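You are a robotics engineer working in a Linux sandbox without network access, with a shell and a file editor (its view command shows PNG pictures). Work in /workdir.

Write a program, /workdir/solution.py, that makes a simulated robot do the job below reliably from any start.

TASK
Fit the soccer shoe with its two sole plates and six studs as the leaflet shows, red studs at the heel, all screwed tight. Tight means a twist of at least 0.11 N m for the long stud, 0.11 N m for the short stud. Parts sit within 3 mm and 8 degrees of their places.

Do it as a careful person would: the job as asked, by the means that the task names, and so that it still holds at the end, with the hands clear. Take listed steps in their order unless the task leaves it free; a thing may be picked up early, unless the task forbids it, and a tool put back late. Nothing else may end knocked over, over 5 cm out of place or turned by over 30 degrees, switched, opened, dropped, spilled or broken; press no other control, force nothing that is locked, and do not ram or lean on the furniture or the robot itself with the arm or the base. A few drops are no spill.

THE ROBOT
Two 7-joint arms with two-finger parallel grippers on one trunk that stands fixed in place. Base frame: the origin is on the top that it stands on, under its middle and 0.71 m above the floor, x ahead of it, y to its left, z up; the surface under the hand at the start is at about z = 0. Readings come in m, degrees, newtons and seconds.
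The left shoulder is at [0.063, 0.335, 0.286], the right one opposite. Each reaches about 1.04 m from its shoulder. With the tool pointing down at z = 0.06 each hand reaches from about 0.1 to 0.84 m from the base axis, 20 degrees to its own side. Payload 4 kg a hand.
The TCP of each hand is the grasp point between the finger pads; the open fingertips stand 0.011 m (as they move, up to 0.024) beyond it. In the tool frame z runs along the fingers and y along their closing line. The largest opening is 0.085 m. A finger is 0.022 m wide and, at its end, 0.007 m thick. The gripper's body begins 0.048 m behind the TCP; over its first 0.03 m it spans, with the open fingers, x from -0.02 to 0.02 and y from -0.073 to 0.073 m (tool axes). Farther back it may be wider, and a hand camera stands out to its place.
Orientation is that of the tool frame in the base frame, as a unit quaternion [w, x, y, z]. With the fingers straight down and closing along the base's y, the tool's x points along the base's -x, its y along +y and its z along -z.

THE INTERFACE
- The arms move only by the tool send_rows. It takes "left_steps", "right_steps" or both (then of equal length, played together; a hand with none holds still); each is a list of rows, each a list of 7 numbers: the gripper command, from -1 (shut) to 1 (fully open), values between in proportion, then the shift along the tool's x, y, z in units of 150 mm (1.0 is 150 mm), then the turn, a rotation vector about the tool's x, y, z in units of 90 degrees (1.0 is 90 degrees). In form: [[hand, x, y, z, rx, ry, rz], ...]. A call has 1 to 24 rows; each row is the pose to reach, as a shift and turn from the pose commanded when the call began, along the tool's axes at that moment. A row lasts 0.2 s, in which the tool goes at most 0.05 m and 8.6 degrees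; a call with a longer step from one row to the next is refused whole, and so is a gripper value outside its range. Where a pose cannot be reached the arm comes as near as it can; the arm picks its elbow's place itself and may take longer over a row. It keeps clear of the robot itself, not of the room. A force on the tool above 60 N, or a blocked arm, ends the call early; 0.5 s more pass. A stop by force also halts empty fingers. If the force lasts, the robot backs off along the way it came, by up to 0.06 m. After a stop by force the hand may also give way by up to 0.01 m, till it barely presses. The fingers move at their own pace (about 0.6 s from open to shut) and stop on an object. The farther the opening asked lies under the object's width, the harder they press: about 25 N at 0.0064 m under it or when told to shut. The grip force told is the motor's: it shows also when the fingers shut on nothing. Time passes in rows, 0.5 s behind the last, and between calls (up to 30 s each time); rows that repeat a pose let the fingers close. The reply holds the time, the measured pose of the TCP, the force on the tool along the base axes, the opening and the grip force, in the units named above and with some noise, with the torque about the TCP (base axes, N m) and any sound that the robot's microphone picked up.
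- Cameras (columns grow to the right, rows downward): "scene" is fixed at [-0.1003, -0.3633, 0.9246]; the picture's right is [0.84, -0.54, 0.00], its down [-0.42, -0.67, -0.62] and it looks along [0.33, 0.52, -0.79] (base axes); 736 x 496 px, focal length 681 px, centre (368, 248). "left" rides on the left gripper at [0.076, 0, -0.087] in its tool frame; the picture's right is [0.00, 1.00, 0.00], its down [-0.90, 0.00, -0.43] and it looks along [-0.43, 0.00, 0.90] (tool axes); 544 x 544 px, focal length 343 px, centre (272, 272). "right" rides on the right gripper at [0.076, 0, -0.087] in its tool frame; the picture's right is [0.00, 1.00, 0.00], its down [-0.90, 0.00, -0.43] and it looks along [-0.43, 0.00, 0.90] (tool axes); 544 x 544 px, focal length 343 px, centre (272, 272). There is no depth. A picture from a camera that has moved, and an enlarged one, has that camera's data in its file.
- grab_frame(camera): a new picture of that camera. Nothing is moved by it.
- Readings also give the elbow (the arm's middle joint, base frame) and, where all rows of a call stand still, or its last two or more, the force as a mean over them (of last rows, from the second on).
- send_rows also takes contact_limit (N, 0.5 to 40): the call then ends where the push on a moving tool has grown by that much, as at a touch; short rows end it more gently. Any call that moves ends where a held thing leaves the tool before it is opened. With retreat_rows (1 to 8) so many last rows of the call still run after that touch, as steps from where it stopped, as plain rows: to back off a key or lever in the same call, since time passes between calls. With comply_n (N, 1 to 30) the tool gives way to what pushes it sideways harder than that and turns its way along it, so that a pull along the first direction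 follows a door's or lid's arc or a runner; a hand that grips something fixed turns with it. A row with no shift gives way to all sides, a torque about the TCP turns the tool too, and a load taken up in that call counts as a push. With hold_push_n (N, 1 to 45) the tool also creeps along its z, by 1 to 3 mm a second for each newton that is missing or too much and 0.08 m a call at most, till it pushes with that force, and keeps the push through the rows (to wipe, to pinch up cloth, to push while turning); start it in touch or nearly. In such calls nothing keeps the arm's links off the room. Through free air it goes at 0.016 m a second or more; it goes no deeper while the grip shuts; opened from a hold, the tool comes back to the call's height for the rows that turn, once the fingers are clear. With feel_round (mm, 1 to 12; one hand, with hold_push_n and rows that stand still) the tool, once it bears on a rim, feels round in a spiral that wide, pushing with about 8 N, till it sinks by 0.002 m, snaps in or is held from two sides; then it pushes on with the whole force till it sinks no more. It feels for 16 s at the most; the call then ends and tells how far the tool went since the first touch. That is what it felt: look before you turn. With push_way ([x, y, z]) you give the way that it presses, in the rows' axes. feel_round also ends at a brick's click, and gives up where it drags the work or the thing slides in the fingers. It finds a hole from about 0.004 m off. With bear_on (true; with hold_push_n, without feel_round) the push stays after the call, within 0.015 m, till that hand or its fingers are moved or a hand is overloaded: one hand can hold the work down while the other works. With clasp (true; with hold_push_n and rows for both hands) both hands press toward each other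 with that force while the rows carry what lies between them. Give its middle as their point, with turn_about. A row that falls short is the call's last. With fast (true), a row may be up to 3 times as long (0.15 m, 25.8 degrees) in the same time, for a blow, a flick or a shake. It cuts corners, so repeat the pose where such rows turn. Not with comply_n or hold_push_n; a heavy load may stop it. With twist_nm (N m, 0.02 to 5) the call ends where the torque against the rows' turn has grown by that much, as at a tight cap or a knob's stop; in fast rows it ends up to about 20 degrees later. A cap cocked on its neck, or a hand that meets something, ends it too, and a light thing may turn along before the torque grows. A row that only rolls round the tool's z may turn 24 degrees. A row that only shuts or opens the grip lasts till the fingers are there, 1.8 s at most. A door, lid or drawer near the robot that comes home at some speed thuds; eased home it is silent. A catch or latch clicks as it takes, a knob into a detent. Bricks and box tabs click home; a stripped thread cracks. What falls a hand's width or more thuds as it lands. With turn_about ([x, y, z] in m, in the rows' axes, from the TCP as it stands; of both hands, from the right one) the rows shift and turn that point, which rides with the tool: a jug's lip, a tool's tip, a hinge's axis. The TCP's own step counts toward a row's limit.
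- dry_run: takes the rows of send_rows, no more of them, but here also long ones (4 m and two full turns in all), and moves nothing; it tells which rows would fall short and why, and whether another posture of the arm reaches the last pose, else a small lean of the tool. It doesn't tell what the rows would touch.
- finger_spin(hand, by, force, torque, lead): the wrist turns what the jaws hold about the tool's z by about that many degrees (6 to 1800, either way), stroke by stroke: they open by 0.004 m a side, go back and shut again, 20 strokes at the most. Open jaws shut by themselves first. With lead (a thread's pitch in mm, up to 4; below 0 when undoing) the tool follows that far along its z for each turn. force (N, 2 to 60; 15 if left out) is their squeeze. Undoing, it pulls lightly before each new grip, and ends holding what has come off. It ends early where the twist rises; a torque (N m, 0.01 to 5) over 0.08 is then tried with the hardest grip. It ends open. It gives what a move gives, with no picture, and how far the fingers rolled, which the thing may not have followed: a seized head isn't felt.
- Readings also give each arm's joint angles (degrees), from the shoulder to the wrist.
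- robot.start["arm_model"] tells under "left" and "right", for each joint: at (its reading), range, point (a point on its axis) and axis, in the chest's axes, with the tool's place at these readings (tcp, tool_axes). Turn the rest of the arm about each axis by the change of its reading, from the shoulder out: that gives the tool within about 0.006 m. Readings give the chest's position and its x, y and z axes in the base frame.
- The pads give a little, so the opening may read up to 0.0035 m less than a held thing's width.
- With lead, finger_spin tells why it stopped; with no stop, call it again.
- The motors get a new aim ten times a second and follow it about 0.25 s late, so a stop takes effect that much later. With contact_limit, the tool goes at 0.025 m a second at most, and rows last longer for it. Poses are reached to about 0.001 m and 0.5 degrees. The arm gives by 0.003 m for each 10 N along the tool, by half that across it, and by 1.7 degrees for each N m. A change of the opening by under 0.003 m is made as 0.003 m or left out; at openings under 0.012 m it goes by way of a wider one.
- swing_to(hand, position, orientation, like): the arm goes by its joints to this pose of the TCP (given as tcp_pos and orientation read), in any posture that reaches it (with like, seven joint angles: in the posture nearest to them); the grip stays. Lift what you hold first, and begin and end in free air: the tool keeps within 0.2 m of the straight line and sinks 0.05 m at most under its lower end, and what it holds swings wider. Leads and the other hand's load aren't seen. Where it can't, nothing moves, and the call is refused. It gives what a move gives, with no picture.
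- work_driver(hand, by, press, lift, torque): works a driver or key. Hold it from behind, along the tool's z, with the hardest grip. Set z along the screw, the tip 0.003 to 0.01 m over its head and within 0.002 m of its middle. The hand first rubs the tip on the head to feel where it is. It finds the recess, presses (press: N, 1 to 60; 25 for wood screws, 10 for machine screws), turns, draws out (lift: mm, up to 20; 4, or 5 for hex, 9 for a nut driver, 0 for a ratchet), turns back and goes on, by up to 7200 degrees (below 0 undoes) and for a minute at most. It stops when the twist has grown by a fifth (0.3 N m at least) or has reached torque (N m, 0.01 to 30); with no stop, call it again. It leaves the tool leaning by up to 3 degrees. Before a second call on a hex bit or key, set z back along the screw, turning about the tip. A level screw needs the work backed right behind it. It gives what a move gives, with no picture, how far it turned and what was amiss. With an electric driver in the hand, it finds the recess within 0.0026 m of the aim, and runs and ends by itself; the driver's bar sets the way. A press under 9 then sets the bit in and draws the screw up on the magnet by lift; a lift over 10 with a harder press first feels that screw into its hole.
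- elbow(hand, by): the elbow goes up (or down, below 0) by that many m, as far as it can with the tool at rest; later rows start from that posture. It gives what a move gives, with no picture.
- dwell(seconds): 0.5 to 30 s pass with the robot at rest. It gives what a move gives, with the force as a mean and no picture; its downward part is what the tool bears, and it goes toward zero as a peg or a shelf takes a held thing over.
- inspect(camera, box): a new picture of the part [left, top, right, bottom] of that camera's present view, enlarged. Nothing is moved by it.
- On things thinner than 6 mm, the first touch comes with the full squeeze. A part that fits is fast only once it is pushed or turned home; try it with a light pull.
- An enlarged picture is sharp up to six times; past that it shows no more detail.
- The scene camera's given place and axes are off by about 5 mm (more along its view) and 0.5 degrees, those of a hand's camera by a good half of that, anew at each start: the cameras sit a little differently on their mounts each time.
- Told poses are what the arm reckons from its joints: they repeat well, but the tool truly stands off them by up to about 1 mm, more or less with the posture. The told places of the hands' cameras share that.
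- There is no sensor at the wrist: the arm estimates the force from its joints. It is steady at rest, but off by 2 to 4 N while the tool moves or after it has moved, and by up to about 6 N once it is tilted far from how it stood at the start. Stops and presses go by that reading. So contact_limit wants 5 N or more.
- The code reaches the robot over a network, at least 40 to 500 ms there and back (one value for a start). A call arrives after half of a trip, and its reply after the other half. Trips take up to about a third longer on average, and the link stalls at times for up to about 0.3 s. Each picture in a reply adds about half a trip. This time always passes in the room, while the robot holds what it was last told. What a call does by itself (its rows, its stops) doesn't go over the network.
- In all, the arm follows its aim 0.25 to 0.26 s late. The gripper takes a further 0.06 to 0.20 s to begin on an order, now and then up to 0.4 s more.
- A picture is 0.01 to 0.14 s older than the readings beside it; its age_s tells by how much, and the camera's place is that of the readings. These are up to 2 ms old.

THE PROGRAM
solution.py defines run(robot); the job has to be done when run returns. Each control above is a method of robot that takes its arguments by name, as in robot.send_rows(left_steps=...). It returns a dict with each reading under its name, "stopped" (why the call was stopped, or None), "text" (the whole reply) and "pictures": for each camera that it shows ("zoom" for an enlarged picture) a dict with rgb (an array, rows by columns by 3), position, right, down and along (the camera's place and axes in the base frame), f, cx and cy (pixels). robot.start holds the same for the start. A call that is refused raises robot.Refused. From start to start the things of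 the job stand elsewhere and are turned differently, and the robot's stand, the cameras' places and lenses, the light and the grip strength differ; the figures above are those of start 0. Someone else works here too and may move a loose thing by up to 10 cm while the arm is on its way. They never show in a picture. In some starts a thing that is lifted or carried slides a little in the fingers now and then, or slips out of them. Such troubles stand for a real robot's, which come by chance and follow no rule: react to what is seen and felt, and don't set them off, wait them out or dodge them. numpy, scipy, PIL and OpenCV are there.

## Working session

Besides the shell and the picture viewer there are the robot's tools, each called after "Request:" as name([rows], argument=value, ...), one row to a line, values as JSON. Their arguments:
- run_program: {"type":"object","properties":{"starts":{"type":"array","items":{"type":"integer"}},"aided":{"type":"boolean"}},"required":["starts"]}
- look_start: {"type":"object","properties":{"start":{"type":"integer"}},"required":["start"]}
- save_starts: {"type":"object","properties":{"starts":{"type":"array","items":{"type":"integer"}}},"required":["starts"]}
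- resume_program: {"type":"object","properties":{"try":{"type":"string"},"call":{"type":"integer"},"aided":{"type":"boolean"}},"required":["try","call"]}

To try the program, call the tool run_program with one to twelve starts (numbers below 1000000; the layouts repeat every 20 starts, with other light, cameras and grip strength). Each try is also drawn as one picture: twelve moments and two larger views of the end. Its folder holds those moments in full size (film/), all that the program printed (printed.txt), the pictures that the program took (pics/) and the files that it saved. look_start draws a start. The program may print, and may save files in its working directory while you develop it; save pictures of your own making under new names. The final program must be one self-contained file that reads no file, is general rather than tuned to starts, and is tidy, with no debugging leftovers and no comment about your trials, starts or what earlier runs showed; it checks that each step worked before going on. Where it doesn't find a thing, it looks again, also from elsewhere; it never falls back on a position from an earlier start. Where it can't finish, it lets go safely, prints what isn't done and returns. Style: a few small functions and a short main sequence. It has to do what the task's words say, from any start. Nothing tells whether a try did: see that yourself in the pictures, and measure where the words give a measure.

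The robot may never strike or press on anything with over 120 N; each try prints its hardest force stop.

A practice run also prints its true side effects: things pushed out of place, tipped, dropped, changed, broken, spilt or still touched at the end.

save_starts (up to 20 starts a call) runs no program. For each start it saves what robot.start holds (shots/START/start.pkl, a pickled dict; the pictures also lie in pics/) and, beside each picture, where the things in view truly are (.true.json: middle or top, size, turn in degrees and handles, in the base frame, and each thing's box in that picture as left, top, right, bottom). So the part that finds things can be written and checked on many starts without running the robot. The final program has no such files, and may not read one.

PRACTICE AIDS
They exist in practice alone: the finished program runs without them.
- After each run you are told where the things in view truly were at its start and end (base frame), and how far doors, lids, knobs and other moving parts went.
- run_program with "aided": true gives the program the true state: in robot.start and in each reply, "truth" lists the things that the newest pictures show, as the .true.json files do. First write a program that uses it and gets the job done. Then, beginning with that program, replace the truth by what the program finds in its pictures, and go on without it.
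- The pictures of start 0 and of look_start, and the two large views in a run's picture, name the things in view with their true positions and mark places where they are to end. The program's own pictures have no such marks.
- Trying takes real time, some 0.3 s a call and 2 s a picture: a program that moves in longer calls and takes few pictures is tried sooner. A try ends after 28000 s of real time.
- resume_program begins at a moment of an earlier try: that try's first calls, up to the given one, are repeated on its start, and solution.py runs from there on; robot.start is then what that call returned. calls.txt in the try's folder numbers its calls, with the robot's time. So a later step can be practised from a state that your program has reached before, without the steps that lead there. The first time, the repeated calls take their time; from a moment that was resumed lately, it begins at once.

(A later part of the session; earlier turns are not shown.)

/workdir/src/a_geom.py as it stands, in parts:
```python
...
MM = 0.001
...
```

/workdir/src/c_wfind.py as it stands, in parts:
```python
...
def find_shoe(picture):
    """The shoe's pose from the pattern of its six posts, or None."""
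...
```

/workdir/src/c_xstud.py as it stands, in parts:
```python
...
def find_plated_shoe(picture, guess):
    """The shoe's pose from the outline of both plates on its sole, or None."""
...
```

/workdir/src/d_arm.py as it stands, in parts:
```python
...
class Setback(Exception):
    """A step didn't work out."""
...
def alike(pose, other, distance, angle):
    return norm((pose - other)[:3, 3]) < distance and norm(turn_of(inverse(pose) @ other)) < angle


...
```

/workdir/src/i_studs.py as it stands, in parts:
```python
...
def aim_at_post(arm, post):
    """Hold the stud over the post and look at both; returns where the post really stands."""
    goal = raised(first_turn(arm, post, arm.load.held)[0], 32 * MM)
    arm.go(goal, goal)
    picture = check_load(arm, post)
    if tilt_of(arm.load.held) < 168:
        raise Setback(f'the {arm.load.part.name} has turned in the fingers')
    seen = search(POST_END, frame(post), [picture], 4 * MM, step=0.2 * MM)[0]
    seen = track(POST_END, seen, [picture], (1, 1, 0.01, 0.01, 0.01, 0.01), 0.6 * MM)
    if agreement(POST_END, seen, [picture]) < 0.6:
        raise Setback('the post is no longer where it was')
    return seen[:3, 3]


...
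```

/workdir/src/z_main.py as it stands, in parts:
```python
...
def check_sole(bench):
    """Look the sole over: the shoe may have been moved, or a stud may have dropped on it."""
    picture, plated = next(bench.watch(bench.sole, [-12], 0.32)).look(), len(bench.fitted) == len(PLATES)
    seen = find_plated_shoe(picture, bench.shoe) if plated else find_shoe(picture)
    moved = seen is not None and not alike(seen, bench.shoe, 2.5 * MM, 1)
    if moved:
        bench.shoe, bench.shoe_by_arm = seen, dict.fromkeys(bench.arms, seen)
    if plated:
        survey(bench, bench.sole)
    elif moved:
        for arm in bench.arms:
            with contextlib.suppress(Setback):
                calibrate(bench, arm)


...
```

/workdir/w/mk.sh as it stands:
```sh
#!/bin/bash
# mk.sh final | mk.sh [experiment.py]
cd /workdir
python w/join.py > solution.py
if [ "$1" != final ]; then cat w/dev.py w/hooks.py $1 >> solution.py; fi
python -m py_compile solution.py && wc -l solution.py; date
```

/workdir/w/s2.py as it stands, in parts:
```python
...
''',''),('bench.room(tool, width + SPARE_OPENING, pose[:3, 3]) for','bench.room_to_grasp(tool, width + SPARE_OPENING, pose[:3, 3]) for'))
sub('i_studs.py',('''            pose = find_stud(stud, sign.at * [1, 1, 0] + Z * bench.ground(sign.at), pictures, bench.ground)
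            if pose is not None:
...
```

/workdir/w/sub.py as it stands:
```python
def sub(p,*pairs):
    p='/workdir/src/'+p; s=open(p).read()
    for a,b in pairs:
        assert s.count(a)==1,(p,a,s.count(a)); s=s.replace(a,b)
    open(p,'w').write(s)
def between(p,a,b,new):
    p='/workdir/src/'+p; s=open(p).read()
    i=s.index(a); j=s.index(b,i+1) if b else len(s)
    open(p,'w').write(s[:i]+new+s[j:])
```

```bash
cd /workdir/w; grep -h "aim_at_post post" ../runs/*/log.txt | sed -E 's/.*ag=([0-9.]+).*/\1/' | sort | uniq -c | head -12; python - <<'E'
from sub import *
sub('i_studs.py',("[picture], 4 * MM, step=0.2 * MM)[0]","[picture], 8 * MM, step=0.2 * MM)[0]"),("[picture]) < 0.6:\n        raise Setback('the post","[picture]) < 0.67:\n        raise Setback('the post"))
sub('z_main.py',("""    seen = find_plated_shoe(picture, bench.shoe) if plated else find_shoe(picture)
    moved = seen is not None and not alike(seen, bench.shoe, 2.5 * MM, 1)
""","""    seen, play = (find_plated_shoe(picture, bench.shoe), 1.5) if plated else (find_shoe(picture), 1)
    moved = seen is not None and not alike(seen, bench.shoe, play * 2.5 * MM, play)
"""))
E
cat e7.py; cat e11.py; cat tidy.py; cat dev.py
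```

```text
      3 0.85
      6 0.86
     18 0.87
     21 0.88
     20 0.89
     14 0.90
     17 0.91
      4 0.92
     12 0.93
      5 0.94
      7 0.95
      4 0.96

_lay=lay_plate; _locate=locate_plate; LOST=[]
def locate_plate(bench,plate):
    try: return _locate(bench,plate)
    except Setback as e:
        if 'not found' in str(e):
            LOST.append(1)
            if len(LOST)>=MAXLOST: print('LOST',plate.name); raise SystemExit(0)
        raise
MAXLOST=2
def _run(robot):
    global lay_plate
    bench=Bench(robot); attempt(bench,locate_shoe); attempt(bench,locate_board)
    rng=np.random.default_rng(int(abs(robot.start['pictures']['scene']['rgb'].sum()))+SEED)
    for plate in (HEEL_PLATE,FOREFOOT_PLATE)[::rng.choice([1,-1])]:
        for k in range(DROPS+1):
            def drop(arm,seat):
                for _ in range(50):
                    if rng.random()<0.4: at=apply(bench.shoe,[np.sign(plate.seat[0,3])*rng.uniform(0.09,0.17),rng.uniform(-0.05,0.04),0]); lean=0; z=0.25
                    else: at=apply(bench.shoe,[np.sign(plate.seat[0,3])*rng.uniform(0.17,0.24),rng.uniform(-0.08,0.02),0]); lean=rng.uniform(-75,-45); z=0.25
                    goal=tool_pose([*at[:2],z],rng.uniform(0,360),lean)
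                    if arm.reaches(goal) and bench.room(goal,0.03)>0.02:
                        try: arm.travel(goal); break
                        except NoWay: pass
                let_go(arm); arm.rest(2); log('DROP',at.round(2),lean)
            lay_plate=drop if k<DROPS else _lay
            if k: 
                with contextlib.suppress(Setback): free_hand(bench); check_sole(bench)
            ok=attempt(bench,fit_plate,plate)
            if k<DROPS and ok: bench.fitted.remove(plate)
            if not ok: print('FAILED',plate.name,k); break
        else: print('OK',plate.name)
        if not attempt(bench,free_hand): return
SEED=2; DROPS=3; QUIET=True

def fit_stud(bench, stud, number):
    if number not in bench.started:
        start_stud(bench, stud, number)
        bench.started.add(number)
    else:
        bench.follow(post_plans(bench, bench.post(number)), f'place over post {number + 1}')
    stud_gap(bench, stud, number)
import ast,re,collections
s=open('/workdir/solution.py').read(); t=ast.parse(s)
words=collections.Counter(re.findall(r'[A-Za-z_][A-Za-z_0-9]*',s))
for n in ast.walk(t):
    names=[]
    if isinstance(n,(ast.FunctionDef,ast.ClassDef)): names=[n.name]
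    elif isinstance(n,(ast.Import,ast.ImportFrom)): names=[a.asname or a.name for a in n.names]
    elif isinstance(n,ast.Name) and isinstance(n.ctx,ast.Store): names=[n.id]
    elif isinstance(n,ast.Attribute) and isinstance(n.ctx,ast.Store): names=[n.attr]
    for x in names:
        if words[x]<2: print('unused',x,n.lineno)
    if isinstance(n,ast.FunctionDef):
        loads={m.id for m in ast.walk(n) if isinstance(m,ast.Name) and isinstance(m.ctx,ast.Load)}
        for m in ast.walk(n):
            if isinstance(m,ast.Name) and isinstance(m.ctx,ast.Store) and m.id not in loads and m.id!='_': print('unused local',n.name,m.id)
        for a in n.args.args:
            if a.arg not in loads and a.arg!='self': print('unused arg',n.name,a.arg)
        if n.end_lineno-n.lineno>22: print('long',n.name,n.end_lineno-n.lineno)
L=s.split('\n')
for i,l in enumerate(L):
    if len(l)>120: print('wide',i+1,len(l))
    if re.match(r'(def |class |@|# ---)',l) and not L[i-1].startswith('@'):
        b=0
        while L[i-1-b]=='': b+=1
        want=1 if L[i-1-b].startswith('# ---') else 2
        if b!=want: print('blank',i+1,b,l[:50])
    if l!=l.rstrip(): print('trail',i+1)

import pickle, time
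np.set_printoptions(precision=4,suppress=True,linewidth=200)
LOG=[]
def dump(): pickle.dump(LOG,open('log.pkl','wb'))
def true(robot,name): return [t for t in robot.start['truth'] if t['name']==name]
def _pack(reply):
    r=dict(reply)
    if 'pictures' in r: r['pictures']={k:dict(v,rgb=cv2.imencode('.png',np.ascontiguousarray(v['rgb']),[cv2.IMWRITE_PNG_COMPRESSION,1])[1]) for k,v in r['pictures'].items()}
    return r
def _unpack(reply):
    r=dict(reply)
    if 'pictures' in r: r['pictures']={k:dict(v,rgb=cv2.imdecode(v['rgb'],-1)) for k,v in r['pictures'].items()}
    return r
def read_tape(source):
    out=[]
    with open(f'/workdir/runs/{source}/tape.pkl','rb') as f:
        while True:
            try: out.append(pickle.load(f))
            except EOFError: return out
class Tape:
    """Records the calls; replays the first ones of an earlier try."""
    def __init__(self,robot,source=None,upto=0,write=True):
        self.robot=robot; self.Refused=getattr(robot,'Refused',KeyError); self.n=0; self.upto=upto if source else 0
        self.old=read_tape(source) if source else [('start',{},_pack(robot.start))]
        self.out=open('tape.pkl','wb') if write else open('/dev/null','wb')
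        pickle.dump(self.old[0],self.out); self.start=_unpack(self.old.pop(0)[2]); self.truth=self.start.get('truth')
        global TAPE; TAPE=self
    @property
    def live(self): return self.n>=self.upto
    def __getattr__(self,name):
        def call(**kw):
            if not self.live:
                entry=self.old.pop(0)
                if entry[0]!=name: raise RuntimeError(f'tape: call {self.n+1} was {entry[0]}, now {name}')
                reply=entry[2] if isinstance(entry[2],str) else _unpack(entry[2])
            else:
                try: reply=getattr(self.robot,name)(**kw); entry=(name,kw,_pack(reply))
                except self.Refused as e: reply=str(e); entry=(name,kw,reply)
            pickle.dump(entry,self.out); self.out.flush()
            if isinstance(reply,str): log('REFUSED',name,reply); raise self.Refused(reply)
            self.n+=1; self.truth=reply.get('truth') or self.truth
            if name=='dry_run' and 'fall short' in reply['text']: log('DRY',reply['text'][:400])
            if name=='finger_spin': s=kw['hand']; log(f"[{reply['clock']}] spin",(np.array(reply[s+'_tcp_pos'])*1000).round(1),reply[s+'_ft_force'],reply.get('fingers rolled'),reply.get('strokes'),reply['stopped'],reply.get('sound',''))
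            return reply
        return call
TAPE=None
def log(*a):
    if TAPE is None or TAPE.live or VERBOSE: print(f'#{TAPE.n if TAPE else 0}',*[round(float(x),3) if isinstance(x,(float,np.floating)) else x for x in a])
VERBOSE=False
def brief(arm,tag=''):
    r=arm.reply; s=arm.side
    extra=[l for l in r['text'].split('\n') if l and not l.startswith(('left_','right_','chest','clock','left joints','right joints','stopped'))]
    log(f"[{r['clock']}] {tag} {s} p={r[s+'_tcp_pos']} F={r[s+'_ft_force']} T={r[s+'_wrist_torque']} w={r[s+'_gripper_width']} g={r[s+'_gripper_force']} stop={r['stopped']} {extra or ''}")
def keep(tag,arm,pic,**kw):
    pic.call=TAPE.n; LOG.append(dict(tag=tag,side=arm.side,call=TAPE.n,pose=arm.pose,corr=arm.correction.copy(),**kw)); return pic
def skip(bench):
    """Fast-forward the tape to its live end."""
    while not TAPE.live:
        entry=TAPE.old.pop(0); pickle.dump(entry,TAPE.out)
        if not isinstance(entry[2],str):
            TAPE.n+=1
            if 'left_tcp_pos' in entry[2]:
                for arm in bench.arms:
                    arm.reply=entry[2]
                    if arm.side+'_steps' in entry[1] and entry[0]=='send_rows': arm.grip=entry[1][arm.side+'_steps'][-1][0]
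```

```bash
cd /workdir; sed -i 's/\[picture\]) < 0.67:/[picture]) < 0.7:/' src/i_studs.py; w/mk.sh final; python w/tidy.py; cp solution.py w/final_035.py; rm -rf w/src_035; cp -r src w/src_035; diff w/final_032.py solution.py | head -220; rm -f runs/034_*/tape.pkl; df -h /workdir | tail -1
```

```text
1715 solution.py
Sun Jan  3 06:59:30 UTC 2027
long outline 25
110,111c110,111
<             facing = np.outer(out @ eye - radius, normals[:, 0]) + (eye[2] - height) * normals[:, 1] > 0
<             out = out[facing.any(1) if sharp else facing.sum(1) == 1]
---
>             facing = np.outer(out @ eye - radius, normals[:, 0]) + (eye[2] - height) * normals[:, 1]
>             out = out[facing.max(1) > 0.08 * norm(eye) if sharp else facing.prod(1) < 0]
205a206
> PLATES = (HEEL_PLATE, FOREFOOT_PLATE)
484,486c485,487
< def find_board(pictures, guess):
<     """The pose of the work board, from a rough guess."""
<     guesses = [search(BOARD, guess @ frame(turn=Z * turn), pictures, 0.06, step=2 * MM)
---
> def find_slab(slab, guess, pictures, radius):
>     """The pose of a level slab that lies within radius of a rough guess."""
>     guesses = [search(slab, guess @ frame(turn=Z * turn), pictures, radius, step=2 * MM)
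490c491
<         pose = track(BOARD, pose, pictures, (8, 8, 0.01, 0.001, 0.001, 1), reach)
---
>         pose = track(slab, pose, pictures, (8, 8, 0.01, 0.001, 0.001, 1), reach)
493a495,503
> def find_plated_shoe(picture, guess):
>     """The shoe's pose from the outline of both plates on its sole, or None."""
>     plating = copy.copy(HEEL_PLATE)
>     plating.rim = np.vstack([apply(plate.seat, plate.rim) for plate in PLATES])
>     plating.outward = np.vstack([plate.outward for plate in PLATES])
>     pose = find_slab(plating, find_slab(plating, guess, [picture], 0.11), [picture], 0.03)
>     return pose if agreement(plating, pose, [picture]) > 0.55 else None
> 
> 
538c548,549
<             yield joint.max(), frame(shifts.reshape(-1, 3)[joint.argmax()]) @ pose
---
>             length = sum(len(picture.drawn(stud, pose)[0]) for picture in pictures)
>             yield joint.max() / np.sqrt(length), frame(shifts.reshape(-1, 3)[joint.argmax()]) @ pose
543c554
<     guesses = sorted(stud_guesses(stud, foot, pictures), key=lambda guess: -guess[0])[:10]
---
>     guesses = sorted(stud_guesses(stud, foot, pictures), key=lambda guess: -guess[0])[:12]
843a855,860
> def clutter_strips(front):
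>     """The boxes and the leaflet at the back of the bench, as steps that rise from this x on."""
>     steps = ((0, 0.17), (0.04, 0.25), (0.08, 0.4))
>     return [strip(frame(X * (front + 1)), (far, -2), (far, 2), 1, top) for far, top in steps]
> 
> 
895a913
>         near = shoe_strips(self.shoe) + clutter_strips(self.back)
898c916
<                 gap = clearance(apply(plan.pose, hand_points(plan.opening)), shoe_strips(self.shoe)).min()
---
>                 gap = clearance(apply(plan.pose, hand_points(plan.opening)), near).min()
949,950c967
<         back = frame(X * (max(self.shoe[0, 3] + 0.11, near[0] + 0.045) + self.daring + 1))
<         clutter = [strip(back, (far, -2), (far, 2), 1, top) for far, top in ((0, 0.17), (0.04, 0.25), (0.08, 0.4))]
---
>         clutter = clutter_strips(max(self.back, near[0] + 0.045) + self.daring)
1008a1026,1030
>     def back(self):
>         """The x at which the free part of the bench ends."""
>         return self.shoe[0, 3] + 0.11
> 
>     @property
1082c1104
<     bench.board = find_board(pictures, bench.board)
---
>     bench.board = find_slab(BOARD, bench.board, pictures, 0.06)
1204c1226
<     if agreement(part, seen, [picture]) < 0.5:
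---
>     if agreement(part, seen, [picture]) < 0.4:
1223c1245
<         merit = -tilt / 5 if tilt < 30 else -15 - abs(tilt - 90) / 3 if 70 < tilt < 106 else -50
---
>         merit = -tilt ** 2 / 130 if tilt < 40 else -18 - abs(tilt - 90) / 3 if 70 < tilt < 106 else -50
1542c1564
<     seen = search(POST_END, frame(post), [picture], 4 * MM, step=0.2 * MM)[0]
---
>     seen = search(POST_END, frame(post), [picture], 8 * MM, step=0.2 * MM)[0]
1544c1566,1568
<     return seen[:3, 3] if agreement(POST_END, seen, [picture]) > 0.6 else post
---
>     if agreement(POST_END, seen, [picture]) < 0.7:
>         raise Setback('the post is no longer where it was')
>     return seen[:3, 3]
1645,1646c1669,1675
<     """Look the sole over: a stud may have dropped on it, or the shoe may have been moved."""
<     if FOREFOOT_PLATE in bench.fitted:
---
>     """Look the sole over: the shoe may have been moved, or a stud may have dropped on it."""
>     picture, plated = next(bench.watch(bench.sole, [-12], 0.32)).look(), len(bench.fitted) == len(PLATES)
>     seen, play = (find_plated_shoe(picture, bench.shoe), 1.5) if plated else (find_shoe(picture), 1)
>     moved = seen is not None and not alike(seen, bench.shoe, play * 2.5 * MM, play)
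>     if moved:
>         bench.shoe, bench.shoe_by_arm = seen, dict.fromkeys(bench.arms, seen)
>     if plated:
1648,1654c1677,1680
<     elif bench.board is not None:
<         seen = find_shoe(next(bench.watch(bench.sole, [-12], 0.32)).look())
<         if seen is not None and not alike(seen, bench.shoe, 2.5 * MM, 1):
<             bench.shoe, bench.shoe_by_arm = seen, dict.fromkeys(bench.arms, seen)
<             for arm in bench.arms:
<                 with contextlib.suppress(Setback):
<                     calibrate(bench, arm)
---
>     elif moved:
>         for arm in bench.arms:
>             with contextlib.suppress(Setback):
>                 calibrate(bench, arm)
1670a1697
>             if setbacks and bench.board is not None:
1682c1709
<              *((f'fitting the {plate.name}', fit_plate, plate) for plate in (HEEL_PLATE, FOREFOOT_PLATE)),
---
>              *((f'fitting the {plate.name}', fit_plate, plate) for plate in PLATES),
/dev/vda        252G  4.2G   77G   6% /
```

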